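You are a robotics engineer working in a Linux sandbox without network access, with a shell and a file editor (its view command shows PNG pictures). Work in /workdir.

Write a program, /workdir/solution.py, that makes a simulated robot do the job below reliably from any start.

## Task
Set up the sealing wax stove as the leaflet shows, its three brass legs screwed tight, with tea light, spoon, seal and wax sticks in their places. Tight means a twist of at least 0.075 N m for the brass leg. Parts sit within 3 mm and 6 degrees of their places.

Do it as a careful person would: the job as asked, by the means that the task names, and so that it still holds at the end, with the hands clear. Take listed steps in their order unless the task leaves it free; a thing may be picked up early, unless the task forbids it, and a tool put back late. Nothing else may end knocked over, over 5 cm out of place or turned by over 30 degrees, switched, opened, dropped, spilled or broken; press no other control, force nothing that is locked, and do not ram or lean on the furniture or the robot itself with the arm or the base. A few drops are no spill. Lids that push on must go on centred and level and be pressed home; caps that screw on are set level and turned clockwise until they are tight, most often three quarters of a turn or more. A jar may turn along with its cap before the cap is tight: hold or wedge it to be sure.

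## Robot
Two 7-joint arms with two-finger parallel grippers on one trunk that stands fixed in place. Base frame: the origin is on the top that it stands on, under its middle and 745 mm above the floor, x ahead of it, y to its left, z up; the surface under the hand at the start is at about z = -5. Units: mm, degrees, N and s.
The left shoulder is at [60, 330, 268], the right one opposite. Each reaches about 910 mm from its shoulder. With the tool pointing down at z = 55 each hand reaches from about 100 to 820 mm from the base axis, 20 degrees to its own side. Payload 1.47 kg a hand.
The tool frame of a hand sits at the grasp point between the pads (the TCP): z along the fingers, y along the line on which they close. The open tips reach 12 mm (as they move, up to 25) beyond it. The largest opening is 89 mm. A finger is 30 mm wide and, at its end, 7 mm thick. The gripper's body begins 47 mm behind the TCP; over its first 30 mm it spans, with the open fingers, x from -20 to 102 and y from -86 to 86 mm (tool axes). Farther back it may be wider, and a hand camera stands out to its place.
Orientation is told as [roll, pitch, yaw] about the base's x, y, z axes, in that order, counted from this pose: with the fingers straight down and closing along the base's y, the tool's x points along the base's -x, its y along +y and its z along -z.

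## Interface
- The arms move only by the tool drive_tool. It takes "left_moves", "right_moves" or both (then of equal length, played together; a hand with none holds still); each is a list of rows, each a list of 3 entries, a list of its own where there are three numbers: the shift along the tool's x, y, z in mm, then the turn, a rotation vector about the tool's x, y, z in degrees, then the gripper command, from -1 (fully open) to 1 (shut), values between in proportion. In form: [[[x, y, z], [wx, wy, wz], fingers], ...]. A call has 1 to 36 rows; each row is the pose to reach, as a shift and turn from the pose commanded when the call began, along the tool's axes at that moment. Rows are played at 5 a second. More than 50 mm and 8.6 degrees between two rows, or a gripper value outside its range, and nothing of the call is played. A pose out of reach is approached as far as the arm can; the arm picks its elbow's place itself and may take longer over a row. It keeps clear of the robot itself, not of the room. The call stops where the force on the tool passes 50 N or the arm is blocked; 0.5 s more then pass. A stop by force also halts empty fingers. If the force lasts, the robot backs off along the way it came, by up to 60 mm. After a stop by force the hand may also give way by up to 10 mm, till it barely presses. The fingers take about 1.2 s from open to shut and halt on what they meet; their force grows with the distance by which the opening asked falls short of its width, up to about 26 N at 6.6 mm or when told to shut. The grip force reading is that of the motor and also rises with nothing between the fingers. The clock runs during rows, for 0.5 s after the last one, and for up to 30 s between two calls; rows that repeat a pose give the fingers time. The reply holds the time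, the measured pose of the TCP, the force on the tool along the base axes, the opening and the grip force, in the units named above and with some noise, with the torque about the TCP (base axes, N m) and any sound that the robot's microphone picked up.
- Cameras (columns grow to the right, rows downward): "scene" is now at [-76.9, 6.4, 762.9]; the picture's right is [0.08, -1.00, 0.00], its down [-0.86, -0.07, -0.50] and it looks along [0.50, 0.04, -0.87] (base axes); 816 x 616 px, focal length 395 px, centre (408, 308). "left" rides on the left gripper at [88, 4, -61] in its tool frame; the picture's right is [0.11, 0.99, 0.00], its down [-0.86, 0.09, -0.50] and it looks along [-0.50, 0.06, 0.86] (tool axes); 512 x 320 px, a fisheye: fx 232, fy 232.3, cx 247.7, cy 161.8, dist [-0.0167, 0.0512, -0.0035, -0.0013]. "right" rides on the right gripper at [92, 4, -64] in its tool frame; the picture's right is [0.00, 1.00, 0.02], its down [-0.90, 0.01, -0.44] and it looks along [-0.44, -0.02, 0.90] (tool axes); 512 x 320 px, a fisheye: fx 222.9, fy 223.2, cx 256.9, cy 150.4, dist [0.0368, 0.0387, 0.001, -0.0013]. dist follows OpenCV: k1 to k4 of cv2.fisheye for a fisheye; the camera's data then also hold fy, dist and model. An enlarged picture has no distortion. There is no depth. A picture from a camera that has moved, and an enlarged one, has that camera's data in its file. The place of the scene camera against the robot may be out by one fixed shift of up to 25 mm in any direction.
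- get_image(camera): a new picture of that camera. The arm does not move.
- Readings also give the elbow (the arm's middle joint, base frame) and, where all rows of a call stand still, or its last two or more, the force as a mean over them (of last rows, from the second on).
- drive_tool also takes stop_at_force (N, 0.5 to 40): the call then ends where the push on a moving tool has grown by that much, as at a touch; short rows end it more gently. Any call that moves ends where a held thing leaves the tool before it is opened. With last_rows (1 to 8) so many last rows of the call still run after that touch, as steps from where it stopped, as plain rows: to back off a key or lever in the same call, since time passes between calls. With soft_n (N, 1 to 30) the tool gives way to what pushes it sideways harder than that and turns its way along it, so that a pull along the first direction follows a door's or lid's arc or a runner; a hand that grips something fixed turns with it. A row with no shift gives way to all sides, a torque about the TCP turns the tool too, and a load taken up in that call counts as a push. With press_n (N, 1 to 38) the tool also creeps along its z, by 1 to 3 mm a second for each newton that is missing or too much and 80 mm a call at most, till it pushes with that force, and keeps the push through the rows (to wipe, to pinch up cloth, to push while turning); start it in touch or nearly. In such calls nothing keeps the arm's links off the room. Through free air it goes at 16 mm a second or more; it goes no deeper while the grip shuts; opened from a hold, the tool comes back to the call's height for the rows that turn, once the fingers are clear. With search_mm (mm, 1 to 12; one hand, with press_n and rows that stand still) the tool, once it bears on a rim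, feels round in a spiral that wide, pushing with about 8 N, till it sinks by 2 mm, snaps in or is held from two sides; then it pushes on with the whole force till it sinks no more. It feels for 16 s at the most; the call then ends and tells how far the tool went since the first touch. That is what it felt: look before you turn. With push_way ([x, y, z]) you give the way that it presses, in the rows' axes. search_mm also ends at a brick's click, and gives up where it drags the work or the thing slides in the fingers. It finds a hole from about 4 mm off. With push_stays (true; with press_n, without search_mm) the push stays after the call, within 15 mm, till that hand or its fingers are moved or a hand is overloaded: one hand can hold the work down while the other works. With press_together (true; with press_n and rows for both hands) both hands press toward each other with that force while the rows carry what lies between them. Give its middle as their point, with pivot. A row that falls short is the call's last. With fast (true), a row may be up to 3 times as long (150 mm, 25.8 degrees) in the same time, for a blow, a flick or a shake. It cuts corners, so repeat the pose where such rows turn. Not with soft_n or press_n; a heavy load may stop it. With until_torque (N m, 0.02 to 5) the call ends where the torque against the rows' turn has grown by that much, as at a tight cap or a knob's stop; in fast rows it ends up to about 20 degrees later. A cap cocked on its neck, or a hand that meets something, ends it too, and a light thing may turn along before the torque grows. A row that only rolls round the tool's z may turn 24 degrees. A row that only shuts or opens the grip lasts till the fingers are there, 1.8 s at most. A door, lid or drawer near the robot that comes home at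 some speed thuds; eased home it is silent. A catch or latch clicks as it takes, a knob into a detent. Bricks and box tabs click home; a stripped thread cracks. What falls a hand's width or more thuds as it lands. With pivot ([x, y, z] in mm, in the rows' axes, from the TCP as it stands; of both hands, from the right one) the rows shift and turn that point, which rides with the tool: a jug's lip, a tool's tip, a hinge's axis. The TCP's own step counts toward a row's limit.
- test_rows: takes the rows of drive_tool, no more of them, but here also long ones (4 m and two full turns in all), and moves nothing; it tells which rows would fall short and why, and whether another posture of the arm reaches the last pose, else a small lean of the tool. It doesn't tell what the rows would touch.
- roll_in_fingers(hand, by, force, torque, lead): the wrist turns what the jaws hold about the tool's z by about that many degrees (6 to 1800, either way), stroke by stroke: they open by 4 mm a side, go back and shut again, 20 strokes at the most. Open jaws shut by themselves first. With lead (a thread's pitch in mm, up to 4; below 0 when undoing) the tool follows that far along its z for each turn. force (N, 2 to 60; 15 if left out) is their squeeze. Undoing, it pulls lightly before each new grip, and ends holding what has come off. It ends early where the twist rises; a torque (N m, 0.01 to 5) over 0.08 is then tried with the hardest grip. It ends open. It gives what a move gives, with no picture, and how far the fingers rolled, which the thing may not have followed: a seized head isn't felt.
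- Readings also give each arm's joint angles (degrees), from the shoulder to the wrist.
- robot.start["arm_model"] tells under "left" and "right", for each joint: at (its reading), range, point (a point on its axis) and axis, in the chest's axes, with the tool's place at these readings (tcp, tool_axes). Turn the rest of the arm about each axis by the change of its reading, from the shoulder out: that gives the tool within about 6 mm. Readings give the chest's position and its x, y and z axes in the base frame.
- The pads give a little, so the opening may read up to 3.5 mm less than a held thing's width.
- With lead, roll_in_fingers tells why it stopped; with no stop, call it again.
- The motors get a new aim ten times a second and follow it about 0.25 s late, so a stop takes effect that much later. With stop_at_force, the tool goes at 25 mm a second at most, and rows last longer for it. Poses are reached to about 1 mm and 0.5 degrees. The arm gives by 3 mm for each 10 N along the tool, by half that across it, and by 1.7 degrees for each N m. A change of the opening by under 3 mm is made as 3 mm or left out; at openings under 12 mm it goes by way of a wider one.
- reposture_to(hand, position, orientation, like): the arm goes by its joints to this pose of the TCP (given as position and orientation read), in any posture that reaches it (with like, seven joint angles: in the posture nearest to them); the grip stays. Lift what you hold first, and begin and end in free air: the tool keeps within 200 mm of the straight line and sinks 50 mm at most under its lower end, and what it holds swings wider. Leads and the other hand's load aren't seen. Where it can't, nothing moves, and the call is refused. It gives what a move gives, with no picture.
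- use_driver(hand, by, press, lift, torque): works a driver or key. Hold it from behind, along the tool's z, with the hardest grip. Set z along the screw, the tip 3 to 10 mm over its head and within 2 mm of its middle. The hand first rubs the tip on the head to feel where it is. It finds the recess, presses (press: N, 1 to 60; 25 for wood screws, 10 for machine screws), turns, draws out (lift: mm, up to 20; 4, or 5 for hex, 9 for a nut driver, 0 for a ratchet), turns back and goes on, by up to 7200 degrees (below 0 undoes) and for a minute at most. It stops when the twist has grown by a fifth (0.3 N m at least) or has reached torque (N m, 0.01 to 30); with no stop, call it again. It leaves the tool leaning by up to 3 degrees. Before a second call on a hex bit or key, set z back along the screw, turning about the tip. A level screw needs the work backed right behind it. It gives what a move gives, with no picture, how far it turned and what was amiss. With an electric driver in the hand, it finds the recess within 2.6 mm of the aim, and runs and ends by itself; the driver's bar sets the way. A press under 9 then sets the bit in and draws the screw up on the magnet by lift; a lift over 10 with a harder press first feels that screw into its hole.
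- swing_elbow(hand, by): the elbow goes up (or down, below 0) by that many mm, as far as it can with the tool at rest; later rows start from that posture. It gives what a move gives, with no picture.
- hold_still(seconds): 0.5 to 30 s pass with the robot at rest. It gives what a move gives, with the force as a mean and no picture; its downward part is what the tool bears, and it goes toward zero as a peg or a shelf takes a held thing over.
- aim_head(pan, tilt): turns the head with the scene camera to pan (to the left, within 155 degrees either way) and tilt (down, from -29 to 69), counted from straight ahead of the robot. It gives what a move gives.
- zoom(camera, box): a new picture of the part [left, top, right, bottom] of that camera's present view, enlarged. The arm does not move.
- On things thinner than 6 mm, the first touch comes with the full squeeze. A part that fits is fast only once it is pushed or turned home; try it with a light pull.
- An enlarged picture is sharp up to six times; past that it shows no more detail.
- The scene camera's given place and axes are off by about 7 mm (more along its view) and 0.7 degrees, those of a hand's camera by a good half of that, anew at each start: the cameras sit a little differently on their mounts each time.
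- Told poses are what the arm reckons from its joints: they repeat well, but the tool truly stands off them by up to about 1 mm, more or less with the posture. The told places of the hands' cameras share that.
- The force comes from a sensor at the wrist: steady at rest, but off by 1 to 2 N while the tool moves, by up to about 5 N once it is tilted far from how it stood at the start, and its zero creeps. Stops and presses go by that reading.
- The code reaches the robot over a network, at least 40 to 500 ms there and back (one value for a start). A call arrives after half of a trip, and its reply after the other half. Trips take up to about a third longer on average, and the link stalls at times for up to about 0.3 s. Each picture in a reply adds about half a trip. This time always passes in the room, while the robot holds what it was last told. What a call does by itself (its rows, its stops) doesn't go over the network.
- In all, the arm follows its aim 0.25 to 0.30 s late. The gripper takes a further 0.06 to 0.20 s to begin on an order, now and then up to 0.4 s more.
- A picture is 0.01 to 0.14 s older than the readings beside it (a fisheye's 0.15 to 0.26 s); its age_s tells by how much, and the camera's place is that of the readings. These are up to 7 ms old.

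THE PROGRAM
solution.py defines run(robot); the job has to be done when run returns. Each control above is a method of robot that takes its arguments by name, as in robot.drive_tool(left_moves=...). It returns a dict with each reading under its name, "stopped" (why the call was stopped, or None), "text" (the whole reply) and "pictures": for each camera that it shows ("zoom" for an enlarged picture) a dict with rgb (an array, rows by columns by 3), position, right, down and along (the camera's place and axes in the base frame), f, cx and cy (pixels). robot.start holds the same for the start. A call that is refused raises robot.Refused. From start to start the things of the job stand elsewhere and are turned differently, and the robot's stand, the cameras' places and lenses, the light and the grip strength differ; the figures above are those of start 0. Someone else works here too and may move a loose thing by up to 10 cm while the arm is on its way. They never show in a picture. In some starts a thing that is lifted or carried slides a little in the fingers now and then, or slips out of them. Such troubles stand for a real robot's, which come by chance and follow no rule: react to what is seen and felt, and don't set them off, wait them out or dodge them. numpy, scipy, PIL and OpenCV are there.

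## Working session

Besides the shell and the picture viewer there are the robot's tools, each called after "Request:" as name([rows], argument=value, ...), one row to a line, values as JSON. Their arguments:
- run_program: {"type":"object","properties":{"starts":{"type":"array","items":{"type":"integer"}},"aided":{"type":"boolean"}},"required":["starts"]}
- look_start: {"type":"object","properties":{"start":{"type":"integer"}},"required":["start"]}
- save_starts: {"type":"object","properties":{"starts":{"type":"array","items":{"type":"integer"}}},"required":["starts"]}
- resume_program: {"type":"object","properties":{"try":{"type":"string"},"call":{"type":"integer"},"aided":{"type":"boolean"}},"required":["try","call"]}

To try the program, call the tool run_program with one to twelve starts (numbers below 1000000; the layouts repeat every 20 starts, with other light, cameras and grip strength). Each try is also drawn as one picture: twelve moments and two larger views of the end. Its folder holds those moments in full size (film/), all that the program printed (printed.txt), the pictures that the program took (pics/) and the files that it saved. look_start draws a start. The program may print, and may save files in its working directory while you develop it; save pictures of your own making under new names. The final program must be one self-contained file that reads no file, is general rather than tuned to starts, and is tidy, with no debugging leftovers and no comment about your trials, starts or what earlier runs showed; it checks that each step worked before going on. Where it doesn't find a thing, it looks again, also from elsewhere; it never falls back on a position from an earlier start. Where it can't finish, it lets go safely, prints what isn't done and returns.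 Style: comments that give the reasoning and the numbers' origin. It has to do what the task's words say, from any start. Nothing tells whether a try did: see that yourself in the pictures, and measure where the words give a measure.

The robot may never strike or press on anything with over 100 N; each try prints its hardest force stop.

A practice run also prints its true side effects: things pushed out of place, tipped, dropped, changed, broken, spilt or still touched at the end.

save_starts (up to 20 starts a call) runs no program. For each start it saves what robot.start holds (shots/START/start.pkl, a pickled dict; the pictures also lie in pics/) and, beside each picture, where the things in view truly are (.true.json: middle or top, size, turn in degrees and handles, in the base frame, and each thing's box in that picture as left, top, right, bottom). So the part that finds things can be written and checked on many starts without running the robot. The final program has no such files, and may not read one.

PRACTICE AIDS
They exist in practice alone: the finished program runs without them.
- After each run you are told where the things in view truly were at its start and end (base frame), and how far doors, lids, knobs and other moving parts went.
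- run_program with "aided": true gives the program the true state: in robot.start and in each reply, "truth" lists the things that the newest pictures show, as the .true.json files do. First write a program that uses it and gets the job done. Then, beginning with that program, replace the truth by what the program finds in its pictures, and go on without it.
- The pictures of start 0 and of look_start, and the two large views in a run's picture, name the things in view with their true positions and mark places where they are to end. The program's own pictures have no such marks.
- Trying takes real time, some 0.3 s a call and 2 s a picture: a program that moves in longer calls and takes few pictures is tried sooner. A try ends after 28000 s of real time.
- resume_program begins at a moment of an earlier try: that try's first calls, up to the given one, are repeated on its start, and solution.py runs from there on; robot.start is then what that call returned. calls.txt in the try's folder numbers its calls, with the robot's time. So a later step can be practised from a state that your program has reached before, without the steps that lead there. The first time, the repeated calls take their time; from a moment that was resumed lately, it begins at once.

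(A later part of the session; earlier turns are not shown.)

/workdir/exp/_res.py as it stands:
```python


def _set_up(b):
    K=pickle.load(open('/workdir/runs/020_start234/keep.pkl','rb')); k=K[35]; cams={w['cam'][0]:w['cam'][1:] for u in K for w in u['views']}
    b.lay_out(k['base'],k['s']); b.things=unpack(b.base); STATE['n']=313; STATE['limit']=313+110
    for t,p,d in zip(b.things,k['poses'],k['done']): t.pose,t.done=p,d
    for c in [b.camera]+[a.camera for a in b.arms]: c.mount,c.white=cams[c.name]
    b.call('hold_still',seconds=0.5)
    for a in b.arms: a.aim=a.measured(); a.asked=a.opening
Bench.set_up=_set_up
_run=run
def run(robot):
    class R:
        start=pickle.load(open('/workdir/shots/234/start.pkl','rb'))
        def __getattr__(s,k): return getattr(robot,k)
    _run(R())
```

```bash
cd /workdir && cat src/parts.py
```

```text
def lathe(*profile, at=(0, 0, 0), axes=np.eye(3)):
    """Points of a convex turned shape, from (radius, height) pairs."""
    return np.concatenate([rot(Z, np.arange(0, 360, 6)) @ [r, 0, z] for r, z in profile]) @ axes.T + at


def block(x, y, bottom, top, corner, at=(0, 0, 0)):
    """Points of a box with half sides x and y and rounded upright edges."""
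    arcs = lathe((corner, bottom), (corner, top))
    return arcs + np.sign(arcs) * [x - corner, y - corner, 0] + at


ALONG_X = rot(Y, 90)  # lays a shape's z axis along x
UPRIGHT, LYING, OVERTURNED = rot(Y, [0, -90, 180])  # lying, a thing has its x axis up


class Thing:
    """A part of the kit in its own frame: the origin is the middle of its underside, z points up when it is seated.

    All sizes were measured in hand camera pictures of the largest kit; a kit's parts all share one scale.
    """
    pieces, marks, holes = [], [], []  # (material, points) of its convex pieces, and of figures on its surface
    unseen = np.zeros((0, 3))  # more points of its shape, which give no reliable edge
    bulk = []  # (low corner, high corner, round) of the solids that hold it
    balls = None  # spheres that hold it
    heart = (0, 0, 0)  # a point in the first piece, whose colour gives the thing away
    heart_share = 0.4  # how much of the picture round the heart has that colour at least
    sure = 0.5  # the rating of its edges that chance does not reach
    rests = [UPRIGHT]  # its axes in each way in which it is looked for on a floor
    stands = [UPRIGHT]  # its axes in each way in which it can be set down, from upright on
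    period = 0  # the turn about z after which it looks the same; 0 if round
    most_slant, spins = 160, [0]  # how far its z may lean when it lies on others, and turns about z worth trying then
    width = 0  # between the fingers
    entry = 0  # how far above its seat it first meets the seat's rim or pins
    detail = 160  # edge points in a fit
    spills = False  # whether it has to be carried level
    swivel = 0  # how many degrees it may swing sideways between the pads

    def __init__(self, name, scale):
        self.name, self.scale = name, scale
        self.pieces, self.marks, self.holes = ([(material, points * scale) for material, points in figures]
                                               for figures in (self.pieces, self.marks, self.holes))
        self.points = np.concatenate([points for _, points in self.pieces] + [self.unseen * scale])
        self.middle = (self.points.min(0) + self.points.max(0)) / 2
        self.radius = np.linalg.norm(self.points - self.middle, axis=1).max()
        self.heart, self.width, self.entry = np.multiply(self.heart, scale), self.width * scale, self.entry * scale
        self.pose = None  # where it was last seen
        self.seat = None  # where it belongs
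        self.not_at = []  # where a close look showed that it is not
        self.misses = []  # the tool's poses in picks that failed
        self.lost_at = None  # where it was when it last went missing
        self.parked_at = None  # the roomy spot on which it was last set down
        self.setbacks = 0
        self.done = False

    @property
    def centre(self):
        return apply(self.pose, self.middle)

    @property
    def upright(self):
        return self.pose[2, 2] > 0.9

    @property
    def parked(self):
        return self.parked_at is not None and np.linalg.norm(self.centre - self.parked_at) < 10

    def spheres(self):
        return self.balls * self.scale

    def solids(self):
        return [Solid(self.pose, np.multiply(low, self.scale), np.multiply(high, self.scale), round_)
                for low, high, round_ in self.bulk]

    def resting(self, axes):
        """Its pose with these axes on a floor at the origin."""
        return pose(-Z * (self.points @ axes[2]).min(), axes)

    def facing(self, view, at):
        """From 1 where the view shows it from its top to -1 from its underside."""
        return unit(view.eye - apply(at, self.middle)) @ at[:3, 2]

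    def figures(self, view, at):
        """The pieces, marks and holes that show in the view."""
        return self.pieces, self.marks * int(self.facing(view, at) > 0.3), self.holes

    def plausible(self, view, at):
        """Whether an outline that fits one view is worth a closer look."""
        return True

    def verified(self, views, at, solids):
        """For an outline that fits close views, the pose the right way up, or None if it belongs to something else."""
        return at

    def turns(self):
        """The turns about z that leave it alike."""
        return [pose(axes=axes) for axes in rot(Z, np.arange(0, 360, self.period or 15))]

    def clasp(self, point, axes, depth, aside=0.0, pitch=0.0, width=None):
        """(tool pose, width) with the point between the pads, depth mm behind their tips and aside of their middle."""
        width = width or self.width
        at = pose(np.multiply(point, self.scale), axes @ rot(Y, pitch))
        return at @ pose((-aside, 0, depth - tip_reach(width))), width

    def holds(self):
        """(cost, tool pose in its frame, width, fit for seating) for each way to hold it, short of its turns."""
        raise NotImplementedError

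    def pinch(self, point, axes, beyond, pitch):
        """A clasp in which the pads' lowest corner ends only so far beyond the point, as a floor lies close below."""
        lean = np.radians(pitch)
        aside = np.clip(-32 * lean, beyond - 16, 16 - beyond)
        return self.clasp(point, axes, (beyond - (16 - abs(aside)) * abs(np.sin(lean))) / np.cos(lean), aside, pitch)

    def side_holds(self, heights, length):
        """Holds on a long thing that lies; a pitched hand need not come down quite level to stand it up."""
        for flip, pitch, height, short in product((0, 180), (-60, -45, -28, -14, 0, 14, 28, 45, 60), heights, (0, 2)):
            hold = self.pinch((0, 0, height), LYING @ rot(Z, flip), self.width / 2 - 1.5 - short, pitch)
            yield abs(height - heights[0]) + 8 * short + 0.5 * abs(pitch), *hold, False
        # By its ends, with the pads' corners, where something is close along its side.
        for flip, side, pitch in product((90, 270), (0, -1, 1), (0, 20, 38, 55)):
            hold = self.clasp((0, 0, length / 2), LYING @ rot(Z, flip), 3.5, 11.5 * side, -pitch * side,
                              length * self.scale)
            if side or not pitch:
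                yield 60 + 11 * abs(side) + 0.3 * pitch, *hold, False


class Leg(Thing):
    pieces = [("brass", lathe((7.4, 0), (7.25, 44), (6.4, 45))), ("brass", lathe((2.85, 44), (2.85, 52), (1.6, 54)))]
    marks = [("any", lathe((7.25, 44)))]
    bulk = [((-7.5, -7.5, 0), (7.5, 7.5, 45), True), ((-3, -3, 45), (3, 3, 54), True)]
    balls = beads((0, 0, 6), (0, 0, 47), 8)
    heart, width, entry = (0, 0, 25), 15, 10
    rests = stands = [UPRIGHT, LYING]

    def holds(self):
        yield 0, *self.clasp((0, 0, 20), DOWN, 0), True  # from above, as it has to be turned about the tool's z
        yield from self.side_holds((28, 20, 36, 41, 12, 5), 54)


class TeaLight(Thing):
    pieces = [("white", lathe((19, 0), (19, 16)))]
    bulk = [((-19, -19, 0), (19, 19, 17), True)]
    balls = as_spheres(rot(Z, range(0, 360, 45)) @ [11, 0, 8], 9)
    heart, sure, width, entry, most_slant = (0, 0, 16), 0.39, 38, 8, 90
    stands = [UPRIGHT, LYING, OVERTURNED]  # near a floor, the hand can turn it by a quarter turn at a time

    def face(self, view, at, *radii):
        """Circles on the face that is turned to the view."""
        return lathe(*product(radii, [16 * (self.facing(view, at) > 0)])) * self.scale

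    def figures(self, view, at):
        if abs(at[2, 2]) > 0.9 and apply(at, self.middle)[2] < self.seat[2, 3]:  # on the mat, which its cup mirrors
            return [("white", self.face(view, at, 19))], [], []
        return [("any", self.points)], [("any", self.face(view, at, 19))] * int(abs(self.facing(view, at)) > 0.3), []

    def plausible(self, view, at):
        """Its empty recess has the same outline, but is darker than the marble round it."""
        pixels = view.project(apply(at, self.face(view, at, 11, 27)))
        inner, outer = np.median(sample(view.colours, pixels.reshape(2, -1, 2))[..., 2], 1)
        return inner > outer - 0.3

    def verified(self, views, at, solids):
        """Both faces are plain white or tin; only the wick, a dark speck in the middle, tells the top."""
        white, specks = [], []
        for view in views:
            facing, points = self.facing(view, at), apply(at, self.face(view, at, 8, 12, 16))
            seen = view.sees(points, solids) & (abs(facing) > 0.3)
            white += list(likeness(sample(view.colours, view.project(points[None]))[0], MATERIALS["white"])[seen])
            if seen.reshape(3, -1)[0].all():
                patch = points.mean(0) + np.mgrid[-8:8.1:0.5, -8:8.1:0.5].T @ at[:3, :2].T
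                dark = cv2.morphologyEx(sample(view.colours, view.project(patch)), cv2.MORPH_BLACKHAT, np.ones((9, 9)))
                specks.append((dark[9:-9, 9:-9, 2].max(), facing))
        if not specks or np.mean(white) < 0.8 or gaps(as_spheres(apply(at, self.middle)), solids) < -3:
            return None
        speck, facing = min(specks)  # the wick is about 0.5 darker than the wax; grain on the tin makes 0.04
        return at if (speck > 0.15) == (facing > 0) else at @ pose(2 * self.middle, OVERTURNED)

    def holds(self):
        for aside in (9, -9):  # off centre, so that the fingers pass between the legs
            yield 5 * (aside < 0), *self.clasp((0, 0, 10), DOWN, 0, aside), True
        pitches = (0, -15, 15, -30, 30, -50, 50, -62, 62)
        for (face, way), pitch, z in product(((DOWN, 1), (UPRIGHT, -1)), pitches, (0, 3, 7)):  # from either face
            yield 20 + 0.3 * abs(pitch) + 2 * z, *self.pinch((0, 0, 8 + way * z), face, 5, pitch), False
        for aside in (9, -9):
            yield 25, *self.clasp((0, 0, 6), UPRIGHT, 0, aside), False
        for flip, pitch, aside in product((0, 180), pitches, (0, -11, 11)):  # on its side
            yield 20 + 0.3 * abs(pitch), *self.clasp((0, 0, 9), LYING @ rot(Z, flip), 3, aside, pitch), False


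LEG_PLACES = rot(Z, [180, 60, -60]) @ [35, 0, 0]


class Ring(Thing):
    pieces = [("dark wood", lathe((45, 1.2), (45, 9.3)))]
    holes = [("dark wood", lathe((3.8, 10), at=at)) for at in LEG_PLACES] * 2 + [("dark wood", lathe((17, 10)))]
    unseen = lathe((44, 0), (44, 10), (17, 0), (30, 0))
    bulk = [((-45, -45, 0), (45, 45, 10), True)]
    balls = as_spheres(rot(Z, range(0, 360, 15)) @ [39, 0, 5], 7)
    heart, heart_share, sure, period, width, entry, detail = (0, 0, 10), 0.2, 0.25, 120, 87, 9, 300
    most_slant = 84

    def holds(self):
        for yaw in range(15, 120, 30):  # the jaws measure it 3 mm narrower in these directions, just within their span
            yield 0, *self.clasp((0, 0, 1.5), DOWN @ rot(Z, yaw), 0), True
            for pitch in (-25, 25, -50, 50):  # where it leans steeply on something
                yield 30 + abs(pitch), *self.pinch((0, 0, 6), DOWN @ rot(Z, yaw), 4.5, pitch), False


class Spoon(Thing):
    pieces = [("copper", np.r_[lathe((21, 11), (21, 13))]), ("copper", lathe((13, 0), (16, 11))),
              ("copper", lathe((1.7, 20), (1.7, 46), at=(0, 0, 17), axes=ALONG_X)),
              ("dark wood", lathe((4.6, 46), (5.5, 47), (5.5, 99), (4.6, 100), at=(0, 0, 17.4), axes=ALONG_X))]
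    bulk = [((-21, -21, 0), (21, 21, 13), True), ((20, -2, 12), (46, 2, 19), False),
            ((46, -5.7, 11.7), (100, 5.7, 23), False)]
    balls = np.r_[as_spheres(rot(Z, range(0, 360, 45)) @ [14, 0, 8], 8), beads((25, 0, 17), (95, 0, 17), 6)]
    heart, heart_share, sure, period, width, entry = (0, 0, 12), 0.25, 0.42, 360, 11, 11
    most_slant, spins = 42, range(0, 360, 8)
    spills = True  # wax beads lie in its bowl
    rests = rot(Y, [8, -2, 187])  # on its handle's end, with the handle on a block, or overturned
    stands = rot(Y, [8, -55, -68, 187])  # let go with the bowl down and the handle steeply up, it settles upright

    def holds(self):
        for flip, x, pitch, depth in product((0, 180), (61, 56, 75, 88), (0, -8, 8, -25, 25), (4, 2.5)):
            cost = abs(x - 61) + abs(pitch) + 10 * (4 - depth)
            yield cost, *self.clasp((x, 0, 17.4), DOWN @ rot(Z, flip), depth, -pitch / 2.5, pitch), x < 70
        for yaw in (0, 30, -30, 180, 150, 210):  # by the flange, where something lies close along the handle
            yield 50, *self.clasp((0, 0, 12), DOWN @ rot(Z, yaw), 5, width=42 * self.scale), False
        rolls, pitches = (-40, -20, 20, 40, 160, 180, 200), (0, -14, 14, -35, 35, -55, 55, -68, 68)
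        for roll, flip, x, pitch, beyond in product(rolls, (0, 180), (56, 70, 88), pitches, (4, 2.5)):  # after a fall
            cost = 90 - 10 * beyond + 20 * abs(np.sin(np.radians(roll)))
            yield cost, *self.pinch((x, 0, 17.4), rot(X, roll) @ DOWN @ rot(Z, flip), beyond, pitch), False


class Seal(Thing):
    pieces = [("brass", lathe((12.5, 0.8), (12.5, 9), (6, 12))), ("brass", lathe((6, 11), (6, 22))),
              ("light wood", lathe((8.1, 21.5), (6.5, 33))),
              ("light wood", lathe((6.5, 33), (10.1, 50), (12.2, 61), (12, 64), (10.2, 73), (8.2, 77), (4, 78.4)))]
    unseen = lathe((12, 0))
    bulk = [((-12.5, -12.5, 0), (12.5, 12.5, 78), True)]
    balls = beads((0, 0, 10), (0, 0, 66), 13.5)
    heart, heart_share, sure, width, entry = (0, 0, 6), 0.15, 0.42, 24, 7
    swivel = 8  # it is held by its round knob
    rests = stands = [UPRIGHT, LYING]

    def holds(self):
        for pitch, depth, aside in product((0, -25, 25, 50), (13, 6), (0, -9, 9)):
            yield 0.5 * abs(pitch) + 13 - depth + abs(aside), *self.clasp((0, 0, 62), DOWN, depth, aside, pitch), True
        yield from self.side_holds((61, 54, 5), 78)


class Stick(Thing):
    bulk = [((-5.5, -5.5, 0), (5.5, 5.5, 80), False)]
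    balls = beads((0, 0, 6), (0, 0, 74), 8)
    heart, sure, period, width, entry = (0, 0, 50), 0.42, 90, 11, 15
    rests = stands = [UPRIGHT, LYING]

    def __init__(self, colour, scale):
        self.pieces = [(f"{colour} wax", np.r_[block(5.45, 5.45, 0.9, 79, 1), block(4.6, 4.6, 0, 79.8, 1)])]
        super().__init__(f"{colour} wax stick", scale)

    def holds(self):
        for pitch, depth, aside in product((0, -25, 25, 50), (22, 14, 8), (0, -10, 10)):
            cost = 0.5 * abs(pitch) + 22 - depth + abs(aside)
            yield cost, *self.clasp((0, 0, 80 - depth / 2), DOWN, depth / 2, aside, pitch), True
        yield from self.side_holds((52, 40, 64, 24, 74, 8), 80)


STOVE_PLACE, SEAL_PLACE, STICK_PLACES = np.array([-48, 0, 0]), (78, -28, 0), [(56, 36, 0), (90, 36, 0)]


class Base(Thing):
    """The marble base, counted from the middle of its top; brass rims mark its recesses."""
    pieces = [("white", block(105, 55, -22, 0, 9))]
    marks = [("brass", lathe((22.25, 0), at=STOVE_PLACE)), ("brass", lathe((15.55, 0), at=SEAL_PLACE))]
    marks += [("brass", block(8.4, 8.4, 0, 0, 1.5, at)) for at in STICK_PLACES]
    marks += [("brass", lathe((2.8, 0), (2.8, 7.5), (1.7, 9.5), at=STOVE_PLACE + at)) for at in LEG_PLACES]
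    bulk = [((-105, -55, -22), (105, 55, 0), False), ((35.7, -4.3, 0), (44.3, 4.3, 51), True),
            ((36, -10.3, 51), (44, 10.3, 63.5), False)]
    heart, period, detail = (0, 0, 0), 360, 500


class Board(Thing):
    """The green board with its holders and pegs. Its frame is that of the base, as that stands on it at first."""
    pieces = [("mat", block(330, 160, -22, -22, 1, (0, 20, 0)))]
    bulk = [((-330, -140, -40), (330, 180, -22), False),
            ((155, 55, -22), (205, 105, -8), False), ((265, 65, -22), (275, 95, -8), False)]
    bulk += [((225, y, -22), (305, y + 8.5, -8), False) for y in (-75, -53.5)]
    bulk += [((a, -75, -22), (b, -45, -8), False) for a, b in ((225, 236.5), (249.5, 280.5), (293.5, 305))]
    bulk += [((x - 2.5, -72.5, -22), (x + 2.5, -67.5, -13), True) for x in (-280, -220, -160)]
    bulk += [((-2000, -2000, -200), (2000, 2000, -34), False)]  # the bench top under it


def alike(thing, a, b):
    """The pose that looks like a and lies nearest to b."""
    spin = a[:3, :3].T @ b[:3, :3]
    angle = np.degrees(np.arctan2(spin[1, 0] - spin[0, 1], spin[0, 0] + spin[1, 1]))
    return a @ pose(axes=rot(Z, np.round(angle / thing.period) * thing.period if thing.period else angle))


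def apart(thing, a, b):
    """(mm, degrees) between two poses of a thing."""
    a = alike(thing, a, b)
    return np.linalg.norm(apply(a - b, thing.middle)), np.linalg.norm(rotvec(a[:3, :3].T @ b[:3, :3]))


def levels(points, floors, grow=0.0):
    """The height of the highest floor at each point, with the floors' edges moved out by grow."""
    height = np.full(len(points), -99.0)
    for floor in floors:
        over = floor.distance(np.c_[points[:, :2], np.full(len(points), floor.frame[2, 3])]) < grow
        height = np.maximum(height, np.where(over, floor.top, -99))
    return height


def leans(thing, place, floor, floors):
    """Frames at a place on a floor: a level one and, beside a step, one for a thing that is propped up on the step."""
    around = rot(Z, np.arange(0, 360, 15)) @ X
    rises = np.maximum(levels(place + (thing.radius + 10) * around, floors) - floor.top, 0)
    slope = rises.max() / (1.7 * thing.radius)  # the step's edge meets it a little short of its end
    if np.linalg.norm(rises @ around) < 1:
        return [pose(place)]
    return [pose(place), pose(place + slope * thing.radius * Z, rot(np.cross(rises @ around, Z), np.degrees(slope)))]


def heart_map(thing, view, scale):
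    """For each pixel, how much of the picture round it has the colour of the thing's heart."""
    span = min(np.ptp(thing.pieces[0][1][:, 0]), 60)
    return cv2.blur(likeness(view.colours, MATERIALS[thing.pieces[0][0]]), (int(0.8 * span * scale) + 1,) * 2)


def in_cells(places):
    """The places in groups small enough for a thing's outline to look the same all over each."""
    cells = (places // 50) @ [1, 100, 10000]
    return [places[cells == cell] for cell in np.unique(cells)]


def has_room(thing, at, solids):
    return gaps(carried(shifted(at, 8 * Z), thing.spheres()) * [1, 1, 1, 0], solids).min() > -3


def search(thing, view, floors, solids, count=3):
    """The likeliest poses of a thing that rests on one of the floors, as (rating, pose), the best first.

    Wherever the colour of its heart shows, its outline is tried in every way that it can lie; the best are fitted.
    """
    solids = [solid for solid in solids if solid not in floors]
    scale = view.scale(view.on_level(np.array(view.rgb.shape[1::-1]) / 2, floors[0].top))
    step = max(int(2.5 * scale), 1)
    seeds = np.argwhere(heart_map(thing, view, scale)[::step, ::step] > thing.heart_share)[:, ::-1] * step
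    tried = []
    for axes, floor in product(thing.rests, floors):
        rest = thing.resting(axes)
        heart = apply(rest, thing.heart)
        places = view.on_level(seeds, floor.top + heart[2])
        places = places[(levels(places, floors, -6) <= floor.top) & (levels(places, floors, 6) >= floor.top)]
        period = thing.period if axes[2, 2] > 0.5 else 360
        turns = rot(Z, np.arange(0, period or 1, 6 if period == 360 and thing.radius > 42 else 10))
        for group in in_cells(places):
            middle, group = group.mean(0), group[view.sees(group, solids)]
            for lean, turn in product(leans(thing, middle, floor, floors) if len(group) else [], turns):
                at = lean @ pose(axes=turn) @ shifted(rest, -heart)
                ratings = rate(thing, view, at, group - middle, 2.2)
                tried += [(ratings[i], shifted(at, group[i] - middle)) for i in np.argsort(-ratings)[:2]]
    fitted = []
    for _, at in distinct(thing, tried, 3 * count + 3, 20):
        for doubt, spread in ((0, (10, 10, 0.1, 0.3, 0.3, 15)), (0.06, (10, 10, 1, 6, 6, 15))):  # flat, or leaning
            at = fit(thing, [view], at, spread, solids, (5, 3, 2, 1))
            if has_room(thing, at, solids) and thing.plausible(view, at):
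                fitted.append((rating_of(thing, [view], at, solids, 1.0) - doubt, at))
    return distinct(thing, fitted, 2 * count, 20)


def attitudes(thing):
    """Axes for every slant and turn at which a thing may come to rest on others, some 10 degrees apart."""
    step = 14 if thing.period > 90 else 10
    for slant in range(0, thing.most_slant + 1, step):
        for bearing in np.linspace(0, 360, int(360 / step * np.sin(np.radians(slant))) + 1, endpoint=False):
            yield from rot(Z, bearing) @ rot(Y, slant) @ rot(Z, thing.spins)


def search_perched(thing, views, places, solids):
    """Like search, for a thing that has fallen onto others, with its heart at one of the places.

    Several views are needed here, as no floor tells its height.
    """
    shares = []
    for view in views:
        pixels = view.project(places)
        column, row = (pixels * view.inside(pixels)[:, None]).astype(int).T
        shares.append(heart_map(thing, view, view.scale(places.mean(0)))[row, column] * (row > 0))
    share = np.minimum(np.median(shares, 0), np.mean(shares, 0)) * (gaps(as_spheres(places), solids) > 2)
    tried = []
    for group, axes in product(in_cells(places[share > max(thing.heart_share, share.max() / 2)]), attitudes(thing)):
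        at, shifts, ratings = pose(group.mean(0) - axes @ thing.heart, axes), group - group.mean(0), 0
        for view in views:  # each view narrows the choice for the next
            ratings = ratings + rate(thing, view, at, shifts, 2.5)
            best = np.argsort(-ratings)[:len(shifts) // 4 + 10]
            shifts, ratings = shifts[best], ratings[best]
        tried.append((ratings[0], shifted(at, shifts[0])))
    tried = [(rating, at) for rating, at in sorted(tried, key=first)[-1000:] if has_room(thing, at, solids)]
    fitted = [best_fit(thing, views, [at], (6, 6, 6, 10, 10, 15), solids) for _, at in distinct(thing, tried, 10, 20)]
    return [(rating, at) for rating, at in fitted if has_room(thing, at, solids)]


def distinct(thing, rated, count, degrees):
    """The best few of the (rating, pose) that differ from each other."""
    kept = []
    for rating, at in sorted(rated, key=first, reverse=True)[:400]:
        if len(kept) < count and not any(np.less(apart(thing, at, b), (10, degrees)).all() for _, b in kept):
            kept.append((rating, at))
    return kept


def rating_of(thing, views, at, solids, slack=0.8):
    return np.mean([rate(thing, view, at, [0, 0, 0], slack, solids)[0] for view in views])


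def best_fit(thing, views, starts, spread, solids, axes=np.eye(3)):
    """(rating, pose) of the best fit from several starts, also tried turned about the thing's own axis."""
    def fitted(at):
        at = fit(thing, views, at, spread, solids, (4, 3, 2, 1.2, 0.8), axes)
        return rating_of(thing, views, at, solids), at

    best = max(map(fitted, starts), key=first)
    if thing.period in (90, 120) and spread[5] > 5:
        turned = [best[1] @ pose(axes=axes) for axes in rot(Z, np.arange(6, thing.period - 5, 3))]
        turned.sort(key=lambda at: -rating_of(thing, views, at, solids, 1.2))
        best = max([best, fitted(turned[0]), fitted(turned[2])], key=first)
    return best


def triangulate(thing, views, at, floors, solids):
    """(rating, pose) from several views, given a pose that fits the first but for its height and lean."""
    middle = apply(at, thing.middle)
    shifts = np.outer(np.arange(-16, 24, 1.5), unit(views[0].eye - middle))
    tried = []
    for lean in product((0, -9, 9), (0, -9, 9), [0]):
        leaning = pose(middle, from_rotvec(lean)) @ shifted(at, -middle)
        ratings = sum(rate(thing, view, leaning, shifts, 1.5) for view in views)
        tried.append((ratings.max(), shifted(leaning, shifts[ratings.argmax()])))
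    starts = [at] + [start for _, start in sorted(tried, key=first)[-3:]]
    rating, at = best_fit(thing, views, starts, (8, 8, 8, 8, 8, 15), solids)
    # The floor's height is known better than two views tell it.
    points = apply(at, thing.points)
    above = (points[:, 2] - levels(points, floors)).min()
    if abs(above) < 2.5:
        at = fit(thing, views, shifted(at, -above * Z), (3, 3, 0.01, 0.3, 0.3, 3), solids, (1.5, 1))
    return rating, at
```

```bash
cd /workdir && grep -rl "test_rows" --include=*.py . | head; grep -rh "would fall short\|every row" runs/*/log.txt runs/*/printed.txt 2>/dev/null | cut -c1-420 | sed 's/[0-9.-]\+/N/g' | sort | uniq -c | sort -rn | head -20; cat exp/hooks.py; cat src/room.py
```

```text
./runs/025_start234/solution.py
./runs/024_start234/solution.py
./runs/004_start0/solution.py
./runs/023_start234/solution.py
./exp/_t.py
./exp/e1.py
      1 {'stopped': None, 'text': 'left hand would fall short: row N (row N: the arm is stretched; short by N mm and N degrees; no clear posture reaches the last pose from here)', 'left hand would fall short': 'row N (row N: the arm is stretched; short by N mm and N degrees; no clear posture reaches the last pose from here)', 'truth': [{'name': 'red wax stick', 'centre': [N, N, N], 'size': [N, N
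      1 #N right hand would fall short: row N (row N: the arm would meet the robot's body; short by N mm and N degrees; no clear posture reaches the last pose from here)
      1 #N every row is in reach


import pickle,time,traceback
np.set_printoptions(precision=2,suppress=True,linewidth=220)
LOG=open('log.txt','w'); SHOTS=[]; KEEP=[]; STATE=dict(n=0,limit=1700,truth={},t0=time.process_time())
def note(*a): print('#%d'%STATE['n'],*['%.2f'%v if isinstance(v,float) else v for v in a],file=LOG,flush=True)
def trace(b,name,kw,r):
    STATE['n']+=1
    if STATE['n']>STATE['limit']: raise RuntimeError('call limit')
    if r.get('truth') and name=='zoom': STATE['truth']=r['truth']+[t for t in STATE['truth'] if t['name'] not in {u['name'] for u in r['truth']}]
    h=kw.get('hand') or ('left' if 'left_moves' in kw else 'right' if 'right_moves' in kw else None)
    extra=[l.split('; the commanded')[0].replace('the force on the tool changed by as much as was asked','touch')[:110] for l in r['text'].split('\n') if not l.startswith(('left_','right_','chest','head pan','time_s','stops so far')) and 'joints allow' not in l]
    if h and 'time_s' in r:
        print('   ',STATE['n'],name[:5],h[0],r['time_s'],r[h+'_position'],r[h+'_orientation'],'F',r[h+'_force'],r[h+'_torque'],'w',r[h+'_grip_width'],r[h+'_gripper_force'],'q7',r[h+'_joint angles'][6],'dq %.0f'%np.abs(np.array(r[h+'_joint angles'])-kw['like']).max() if 'like' in kw else '',extra or '','S' if r['stopped'] else '',file=LOG,flush=True)
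    elif name=='hold_still' and any('ound' in l or 'heard' in l for l in extra): print('   ',STATE['n'],extra,file=LOG,flush=True)
def judge(b,tag,t,views,at,rating):
    c=apply(at,Z*8*t.scale if isinstance(t,TeaLight) else t.middle)
    T=[u for u in STATE['truth'] if t.name.split()[0] in u['name'] and t.name.split()[-1] in u['name']]
    e=min(T,key=lambda u:np.linalg.norm(c-u['centre'])) if T else None
    note(f'[{len(SHOTS)}]',tag,t.name,float(rating),c.round(1),'tilt %.1f'%np.degrees(np.arccos(np.clip(at[2,2],-1,1))),*(('err',(c-e['centre']).round(1),'tt',e['tilt']) if e else ()))
    if tag=='held' and e:
        a=next(a for a in b.arms if a.held); m=Z*8*t.scale if isinstance(t,TeaLight) else t.middle
        note('true slide',(apply(inv(a.measured()),e['centre'])-apply(a.nominal,m)).round(1),'tilt',e['tilt'],'nominal %.1f'%np.degrees(np.arccos(np.clip((a.measured()@a.nominal)[2,2],-1,1))))
    row=[]; solids=b.solids(t)
    for v in views:
        p,_,_=outline(t,v,at,110); p=apply(at,p); ok=v.sees(p,solids); px=v.project(p); w=300
        m=(px.min(0)+px.max(0))/2; k=w/2/(np.ptp(px,axis=0).max()*.8)
        im=cv2.warpAffine((255*(v.rgb[:,:,::-1]/255)**.7).astype('u1'),np.array([[k,0,w/2-k*m[0]],[0,k,w/2-k*m[1]]]),(w,w),flags=cv2.INTER_CUBIC)
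        for q,o in zip((px-m)*k+w/2,ok): cv2.circle(im,(int(round(q[0])),int(round(q[1]))),1,(255,255,0) if o else (255,0,255),-1)
        cv2.putText(im,f'{len(SHOTS)} {tag} {rating:.2f}',(3,14),0,.5,(0,255,255)); row.append(cv2.imencode('.jpg',im)[1])
    SHOTS.append((tag+' '+t.name,row))
    KEEP.append(dict(tag=tag,i=b.things.index(t),at=at,poses=[u.pose for u in b.things],done=[u.done for u in b.things],base=b.base.pose,s=t.scale,truth=e,grips=[a.grip for a in b.arms],readings={k:v for k,v in b.readings.items() if k.startswith(('left_','right_'))},
        views=[dict(png=cv2.imencode('.jpg',v.rgb,[1,98,cv2.IMWRITE_JPEG_SAMPLING_FACTOR,cv2.IMWRITE_JPEG_SAMPLING_FACTOR_444])[1],told=v.told,f=v.f,centre=v.centre,arms=v.arms.astype('f4'),cam=(v.camera.name,v.camera.mount,v.camera.white)) for v in views if tag!='found']))
def finish(b):
    note('END',[t.done for t in b.things],'cpu',time.process_time()-STATE['t0'])
    pickle.dump(SHOTS,open('shots.pkl','wb')); pickle.dump(KEEP,open('keep.pkl','wb'))


class Solid:
    """A box, or with round_=True a cylinder along z, that lies between two corners in some frame."""

    def __init__(self, frame, low, high, round_=False):
        low, high = np.array(low, float), np.array(high, float)
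        self.frame, self.half, self.round = frame @ pose((low + high) / 2), (high - low) / 2, round_
        self.extent = np.abs(self.frame[:3, :3]) @ self.half
        self.top = self.frame[2, 3] + self.extent[2]

    def distance(self, points):
        local = (points - self.frame[:3, 3]) @ self.frame[:3, :3]
        if self.round:
            out = np.stack([np.hypot(local[..., 0], local[..., 1]), np.abs(local[..., 2])], -1) - self.half[1:]
        else:
            out = np.abs(local) - self.half
        return np.linalg.norm(np.maximum(out, 0), axis=-1) + np.minimum(out.max(-1), 0)


def drum(frame, radius, bottom, top, at=(0, 0)):
    return Solid(frame, (at[0] - radius, at[1] - radius, bottom), (at[0] + radius, at[1] + radius, top), True)


FAR = 40.0  # more room than this counts as free


def gaps(spheres, solids, far=FAR):
    """For each sphere (..., 4), its distance to the nearest solid, or far at most."""
    flat = spheres.reshape(-1, 4)
    least = np.full(len(flat), far)
    low, high = (flat[:, :3] - flat[:, 3:] - far).T.copy(), (flat[:, :3] + flat[:, 3:] + far).T.copy()
    lowest, highest = low.min(1, initial=np.inf), high.max(1, initial=-np.inf)
    for solid in solids:
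        a, b = solid.frame[:3, 3] - solid.extent, solid.frame[:3, 3] + solid.extent
        if (lowest > b).any() or (highest < a).any():
            continue
        near = np.flatnonzero(((low < b[:, None]) & (high > a[:, None])).all(0))
        if len(near):
            least[near] = np.minimum(least[near], solid.distance(flat[near, :3]) - flat[near, 3])
    return least.reshape(spheres.shape[:-1])


def sphere_gap(a, b):
    """The least distance between two sets of spheres, (..., n, 4) and (..., m, 4)."""
    a, b = a.astype(np.float32), b.astype(np.float32)
    p, q = a[..., :3], b[..., :3]
    square = (p * p).sum(-1)[..., None] + (q * q).sum(-1)[..., None, :] - 2 * p @ np.swapaxes(q, -1, -2)
    return (np.sqrt(np.abs(square)) - a[..., 3:] - b[..., None, :, 3]).min((-1, -2))


# The robot's fixed parts, as the hand cameras show them: the camera mast's foot, neck, cross block and leaning
# pole, the head, and the flanges at the arms' feet.
MAST = [
    drum(pose(), 56, -15, 58), drum(pose(), 36, 58, 90), Solid(pose(), (-128, -30, 88), (78, 30, 112)),
    drum(pose((-12, 0, 110), rot(Y, -14)), 22, 0, 680), Solid(pose(), (-220, -70, 700), (-50, 70, 840)),
]
FEET = [drum(pose(), 64, -15, 14, (60, y)) for y in (-330, 330)]


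def walls(board):
    """The corner of the room in which the bench stands, round the middle of the project board's top.

    The side wall is 615 mm to its right, the back wall 370 mm behind it, with a shelf high up. The leaflet leans
    back by 30 degrees from about 172 mm behind, or a little nearer; it may stand further to either side.
    """
    leaflet = board @ pose((0, 172, -12), rot(X, -28))
    return [
        Solid(board, (612, -2000, -100), (900, 600, 2000)), Solid(board, (-2000, 365, -100), (900, 600, 2000)),
        Solid(board, (-700, 120, 620), (900, 600, 2000)),
        Solid(leaflet, (-300, 0, -100), (300, 200, 50)), Solid(leaflet, (-300, -5, 50), (300, 200, 305)),
    ]
```

```bash
cd /workdir && cat sim.py | head -150; cat res.py; cat exp/drop.py
```

```text
"""kinematic dry run: python sim.py layouts | drops N"""
import dev
from dev import *
from multiprocessing import Pool
FITS=[(e[2],e[5],e[0]) for e in pickle.load(open('pics/fits.pkl','rb'))]
if not os.path.exists('starts.pkl'):
    S={}
    for n in range(20):
        st=load(n)['start']; S[n]={k:v for k,v in st.items()}
    pickle.dump(S,open('starts.pkl','wb'))
STARTS=pickle.load(open('starts.pkl','rb'))
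class Fake:
    class Refused(Exception): pass
    def __init__(s,n):
        s.start=STARTS[n]; s.ch={h:Chain(s.start,h) for h in('left','right')}; s.q={h:np.array(s.start[h+'_joint angles']) for h in s.ch}; s.w={h:88.7 for h in s.ch}; s.n=0; s.top=0; s.minroom=99; s.rng=np.random.default_rng(n)
    def reply(s,text=''):
        s.n+=1; r=dict(stopped=None,text=text)
        for h in s.ch:
            T=s.ch[h].forward(s.q[h]); r.update({h+'_position':T[:3,3],h+'_orientation':orientation_of(T[:3,:3]),h+'_joint angles':s.q[h].copy(),h+'_grip_width':s.w[h]})
        return r
    def watch(s,h,Q):
        a=[a for a in s.b.arms if a.hand==h][0]; Q=np.array(Q)
        if a.held: s.top=max(s.top,(s.ch[h].forward(Q)@a.grip)[:,2,3].max())
        if s.n>12: s.minroom=min(s.minroom,gaps(arm_spheres(s.ch[h],Q,1),s.b.solids()).min())
    def reposture_to(s,hand,position,orientation,like):
        if s.rng.random()<.1: raise s.Refused('no way')
        T=pose(position,axes_of(orientation)); q=s.ik(hand,np.array(like),T); s.watch(hand,np.linspace(s.q[hand],q,8)); s.q[hand]=q; return s.reply()
    def ik(s,h,q,T):
        c=s.ch[h]
        for _ in range(4):
            M=c.links(q); t=M[-1]@c.tool; ax=np.array([m[:3,:3]@a for m,a in zip(M,c.axis)]); arms=t[:3,3]-[apply(m,p) for m,p in zip(M,c.point)]
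            J=np.c_[np.radians(np.cross(ax,arms)),ax].T; e=np.r_[(T-t)[:3,3],rotvec(T[:3,:3]@t[:3,:3].T)]
            if np.abs(e).max()<.02: break
            d=J.T@np.linalg.solve(J@J.T+1e-3*np.eye(6),e); bad=(q+d>c.high)|(q+d<c.low)
            if bad.any(): J=J*~bad; d=J.T@np.linalg.solve(J@J.T+1e-3*np.eye(6),e)
            q=np.clip(q+d,c.low,c.high)
        return q
    def drive_tool(s,**kw):
        h='left' if 'left_moves' in kw else 'right'; rows=kw[h+'_moves']; T0=s.ch[h].forward(s.q[h]); Q=[]; last=T0
        assert len(rows)<=36
        for sh,rv,g in rows:
            T=T0@pose(sh,from_rotvec(rv))
            assert np.linalg.norm((T-last)[:3,3])<50 and np.linalg.norm(rotvec(T[:3,:3]@last[:3,:3].T))<8.6,'long row'
            last=T; s.q[h]=s.ik(h,s.q[h],T); Q.append(s.q[h])
        s.watch(h,Q); w=np.interp(-g,-np.array(COMMANDS),OPENINGS); s.w[h]=max(w,s.block.get(h,0))
        return s.reply('out of reach' if np.linalg.norm((s.ch[h].forward(s.q[h])-T)[:3,3])>1 else '')
    def hold_still(s,seconds): return s.reply()
def bench_for(n):
    r=Fake(n); r.block={}; b=Bench(r); r.b=b; c=CAL[n]; b.lay_out(c['F'],c['s']); b.things=unpack(b.base)
    tags=['bra']*3+['tea','woo','mel','sea','red','blu']; F=[(t,at) for t,at,e in FITS if t.split()[0]==str(n) and e<8]
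    for t,g in zip(b.things,tags):
        for i,(u,at) in enumerate(F):
            if u.split()[1]==g and all(o.pose is None or np.linalg.norm((o.pose-at)[:3,3])>6 for o in b.things): t.pose=at; break
        else: t.pose=pose([3000,0,0]); t.done=True
    def loc(t):
        if type(t) is Spoon and t.pose[2,0]>.7: t.pose=pose(t.pose[:3,3]*[1,1,0]+b.floors[0].top*Z,rot(Z,np.degrees(np.arctan2(t.pose[1,0],t.pose[0,0]))))@t.resting(t.stands[0])
        b.hover(carried(t.pose,t.spheres())[:,:3],but=t)
    b.locate=loc; b.check_others=lambda t:None; b.check_base=lambda:None
    return r,b
LOG=[]
_pick=dev.pick
def fpick(bench,thing,q,arm,way,grip,width,opening):
    bench.robot.block={arm.hand:width-.5}; bench.robot.top=0; LOG.append('%s%s'%(thing.name.split()[-1][:3] if 'wax' not in thing.name else thing.name[:3],arm.hand[0].upper())+'%d'%np.degrees(np.arccos(min(1,-way[2][2,2])))); _pick(bench,thing,q,arm,way,grip,width,opening)
def fweigh(bench,arm,seating):
    LOG[-1]+='>%d'%np.degrees(np.arccos(min(1,-arm.aim[2,2])))+'@%d'%bench.robot.top+('' if (arm.aim@arm.grip)[2,2]>.9 else 'lie'); return np.zeros(3)
def fscrew(arm,leg): leg.done=True
def fnote(*a):
    if a[0] in('TROUBLE','replan'): LOG.append('!'+(str(a[1]) if a[0]=='TROUBLE' else 'replan'))
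dev.pick=fpick; dev.weigh_up=fweigh; dev.last_look=lambda *a:np.zeros(3); dev.is_seated=lambda *a:True; dev.screw=fscrew; dev.note=fnote; dev.print=lambda *a:None
def layout(n):
    t0=time.time(); r,b=bench_for(n); LOG.clear(); b.rest(); T=b.things; miss=[t.name for t in T if t.done]
    try:
        for g in (T[:3],T[3:4],T[4:5],T[5:6],T[6:7],T[7:]): dev.seat_all(b,g)
    except Trouble as e: LOG.append('GAVE UP %s'%e)
    return '%d %.0fs n%d room%.0f %s %s'%(n,time.time()-t0,r.n,r.minroom,miss or '',' '.join(l for l in LOG if not re.match(r'\w+[LR][01]>0@1[0-3]\d$',l)))
def drop(k):
    t0=time.time(); rng=np.random.default_rng(k); n=k%20; r,b=bench_for(n); LOG.clear(); T=b.things; i=[0,1,2,2,6,7,8,3,4,5][k//20%10]
    for t in T[:i]: t.pose=t.seat; t.done=True
    t=T[i]; t.done=False; home=t.centre if t.centre[0]<999 else t.seat[:3,3]; t.pose=None; b.rest()
    for _ in range(9999):
        axes=t.stands[-1]; h=t.resting(axes)[2,3]/t.scale; p=home+rng.random()**2*(t.seat[:3,3]-home)+np.r_[rng.normal(0,60 if i<3 else 30,2),0]
        at=pose([p[0],p[1],0],rot(Z,rng.uniform(0,360)))@pose(Z*h*t.scale-axes@t.middle*[1,1,0],axes); L=levels(apply(at,t.points),b.floors)
        at=shifted(at,Z*L.max())
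        if np.ptp(L)<1 and 0<gaps(np.r_[np.c_[apply(at,t.points),0*t.points[:,0]],carried(at,t.spheres())*[1,1,1,.68]],[s for s in b.solids() if s not in b.floors or s.top>L.max()+1]).min()<(3 if k>=1000 else 99): break
    t.pose=at; c=t.centre
    try: dev.seat_all(b,[t])
    except Trouble as e: LOG.append('GAVE UP')
    return '%d %.0fs room%.0f %s %s'%(k,time.time()-t0,r.minroom,apply(inv(b.base.pose),c).round(),' '.join(LOG)[:200])
def kept(a):
    n,j=a; t0=time.time(); k=keep(n)[j]; r,b=bench_for(n%20); LOG.clear(); b.lay_out(k['base'],k['s']); b.things=unpack(b.base)
    for t,p,d in zip(b.things,k['poses'],k['done']): t.pose,t.done=p,d
    t=b.things[k['i']]; V=kviews(k); b.rest()
    if k['tag']=='locate': t.pose=b.measure(t,V,[triangulate(t,V,t.pose,b.floors,b.solids(t))])[1]
    else: t.pose=b.measure(t,V,search_perched(t,V,np.array(k['truth']['centre'])+np.mgrid[-20:21:4,-20:21:4,-20:21:4].reshape(3,-1).T,b.solids()))[1]
    s='tilt%.0f'%np.degrees(np.arccos(t.pose[2,2]))
    try: dev.seat_all(b,[t])
    except Trouble as e: LOG.append('GAVE UP')
    return '%s %.0fs %s %s'%(a,time.time()-t0,s,' '.join(LOG).replace('no hand can bring the','nh').replace(' to its seat','')[:200])
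def gutter(k):
    t0=time.time(); rng=np.random.default_rng(k); n=k%20; r,b=bench_for(n); LOG.clear(); T=b.things; t=T[2]
    for u in T[:2]: u.pose=u.seat; u.done=True
    b.rest(); s=t.scale; F=pose(b.on_board((0,20,-34)),b.board.pose[:3,:3]); y=rng.uniform(160*s+7.5*s,max(160*s+7.5*s,169))
    t.pose=F@pose((rng.uniform(-200,200),y,0),rot(Z,rng.choice([0,180])))@t.resting(LYING); t.done=False; c=t.centre
    try: dev.seat_all(b,[t])
    except Trouble as e: LOG.append('GAVE UP')
    return '%d %.0fs s%.2f %s %s'%(k,time.time()-t0,s,apply(inv(F),c).round(),' '.join(LOG).replace('no hand can bring the brass leg to its seat','')[:150])
if __name__=='__main__':
    f=dict(layouts=layout,drops=drop,kept=kept,gutter=gutter)[sys.argv[1]]
    for l in Pool(2).imap(f,eval(sys.argv[2])): print(l,flush=True)
"""python res.py RUN START CALL -> solution.py that takes up the state of that try at that call"""
import sys,re,os
run,n,call=sys.argv[1],int(sys.argv[2]),int(sys.argv[3])
d=f'/workdir/runs/{run}_start{n}'
i=[int(m[2]) for l in open(d+'/log.txt') if (m:=re.match(r'#(\d+) \[(\d+)\]',l)) and int(m[1])<=call][-1]
open('exp/_res.py','w').write(f'''

def _set_up(b):
    K=pickle.load(open('{d}/keep.pkl','rb')); k=K[{i}]; cams={{w['cam'][0]:w['cam'][1:] for u in K for w in u['views']}}
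    b.lay_out(k['base'],k['s']); b.things=unpack(b.base); STATE['n']={call}; STATE['limit']={call}+{sys.argv[4] if len(sys.argv)>4 else 1000}
    for t,p,d in zip(b.things,k['poses'],k['done']): t.pose,t.done=p,d
    for c in [b.camera]+[a.camera for a in b.arms]: c.mount,c.white=cams[c.name]
    b.call('hold_still',seconds=0.5)
    for a in b.arms: a.aim=a.measured(); a.asked=a.opening
Bench.set_up=_set_up
_run=run
def run(robot):
    class R:
        start=pickle.load(open('/workdir/shots/{n}/start.pkl','rb'))
        def __getattr__(s,k): return getattr(robot,k)
    _run(R())
''')
os.system('./mk.sh exp/_res.py')

_approach=Arm.approach
def RNG(arm): return STATE.setdefault('rng',np.random.default_rng(int(arm.bench.arms[0].camera.lens['rgb'].sum())))
def let_go(arm):
    t=arm.held; w=arm.opening; arm.held=None; arm.drive(opening=min(w+6,WIDE)); arm.wait(1); arm.held=t; arm.drive(opening=max(w-11,0))
def approach(arm, above, near):
    t=arm.held; rng=RNG(arm)
    P={Leg:0,TeaLight:.9,Ring:.45,Spoon:.85,Seal:0,Stick:0}
    if t and np.linalg.norm((near@arm.grip-t.seat)[:2,3])<3 and not getattr(t,'dropped',0):
        t.dropped=1
        if rng.random()<P[type(t)]:
            off=rng.normal(0,15,2); note('DROP',t.name,off); arm.drive(shifted(above,[*off,0])); let_go(arm)
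    _approach(arm, above, near)
Arm.approach=approach
def drop_far(b,t):
    rng=RNG(b.arms[0]); F=pose(b.on_board((0,20,-34)),b.board.pose[:3,:3]); b.locate(t); H=picks(b,t)
    for _ in range(6):
        if rng.random()<.55: G=[(h,F@pose((rng.uniform(-200,200),163,h),rot(Z,a))@t.resting(LYING)) for a in(0,180) for h in(35,50,70,100)]
        else:
            p=rng.choice([(-320,rng.uniform(-150,150)),(rng.uniform(-320,320),-155),(rng.uniform(-320,320),-155)]); a=rng.uniform(0,180)
            G=[(h,F@pose((*p,h),rot(Z,a+c))@t.resting(LYING)) for c in(0,180) for h in(50,70)]
        c=plan(b,t,H,G,False)
        if c:
            pick(b,t,*c); arm=c[1]; _,q,_,way,goal,_=placing(b,arm,t,arm.grip,c[4],G,False); arm.travel(q,way); arm.approach(way[0],way[2])
            note('DROP',t.name,apply(inv(F),goal[:3,3]))
            try: let_go(arm)
            finally: arm.drive(way[0])
_advance=advance
def advance(b,t):
    if type(t) in(Seal,Stick): t.done=t.skipped=True; return
    if type(t) is Leg and not STATE.get('far'): STATE['far']=1; drop_far(b,t)
    try: _advance(b,t)
    except Trouble as e:
        if t.setbacks>(1 if 'nowhere' in str(e) or 'clearly' in str(e) else 5):
            note('SKIP',t.name); V=[]
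            for _ in range(3): V.append(b.look(b.hover(t.seat[None,:3,3],V),t.seat[:3,3],110))
            judge(b,'skip',t,V,t.seat,0.)
            raise RuntimeError('skip')
        raise
_still=still_seated
def still_seated(b,t): return getattr(t,'skipped',0) or _still(b,t)
_mb=Bench.move_base
def mb(b,by):
    K=[(t,t.pose) for t in b.things if getattr(t,'skipped',0)]; _mb(b,by)
    for t,p in K: t.pose=p
Bench.move_base=mb
def print(*a,_p=print,**k):
    if 'file' in k: _p(*a,**k)
```

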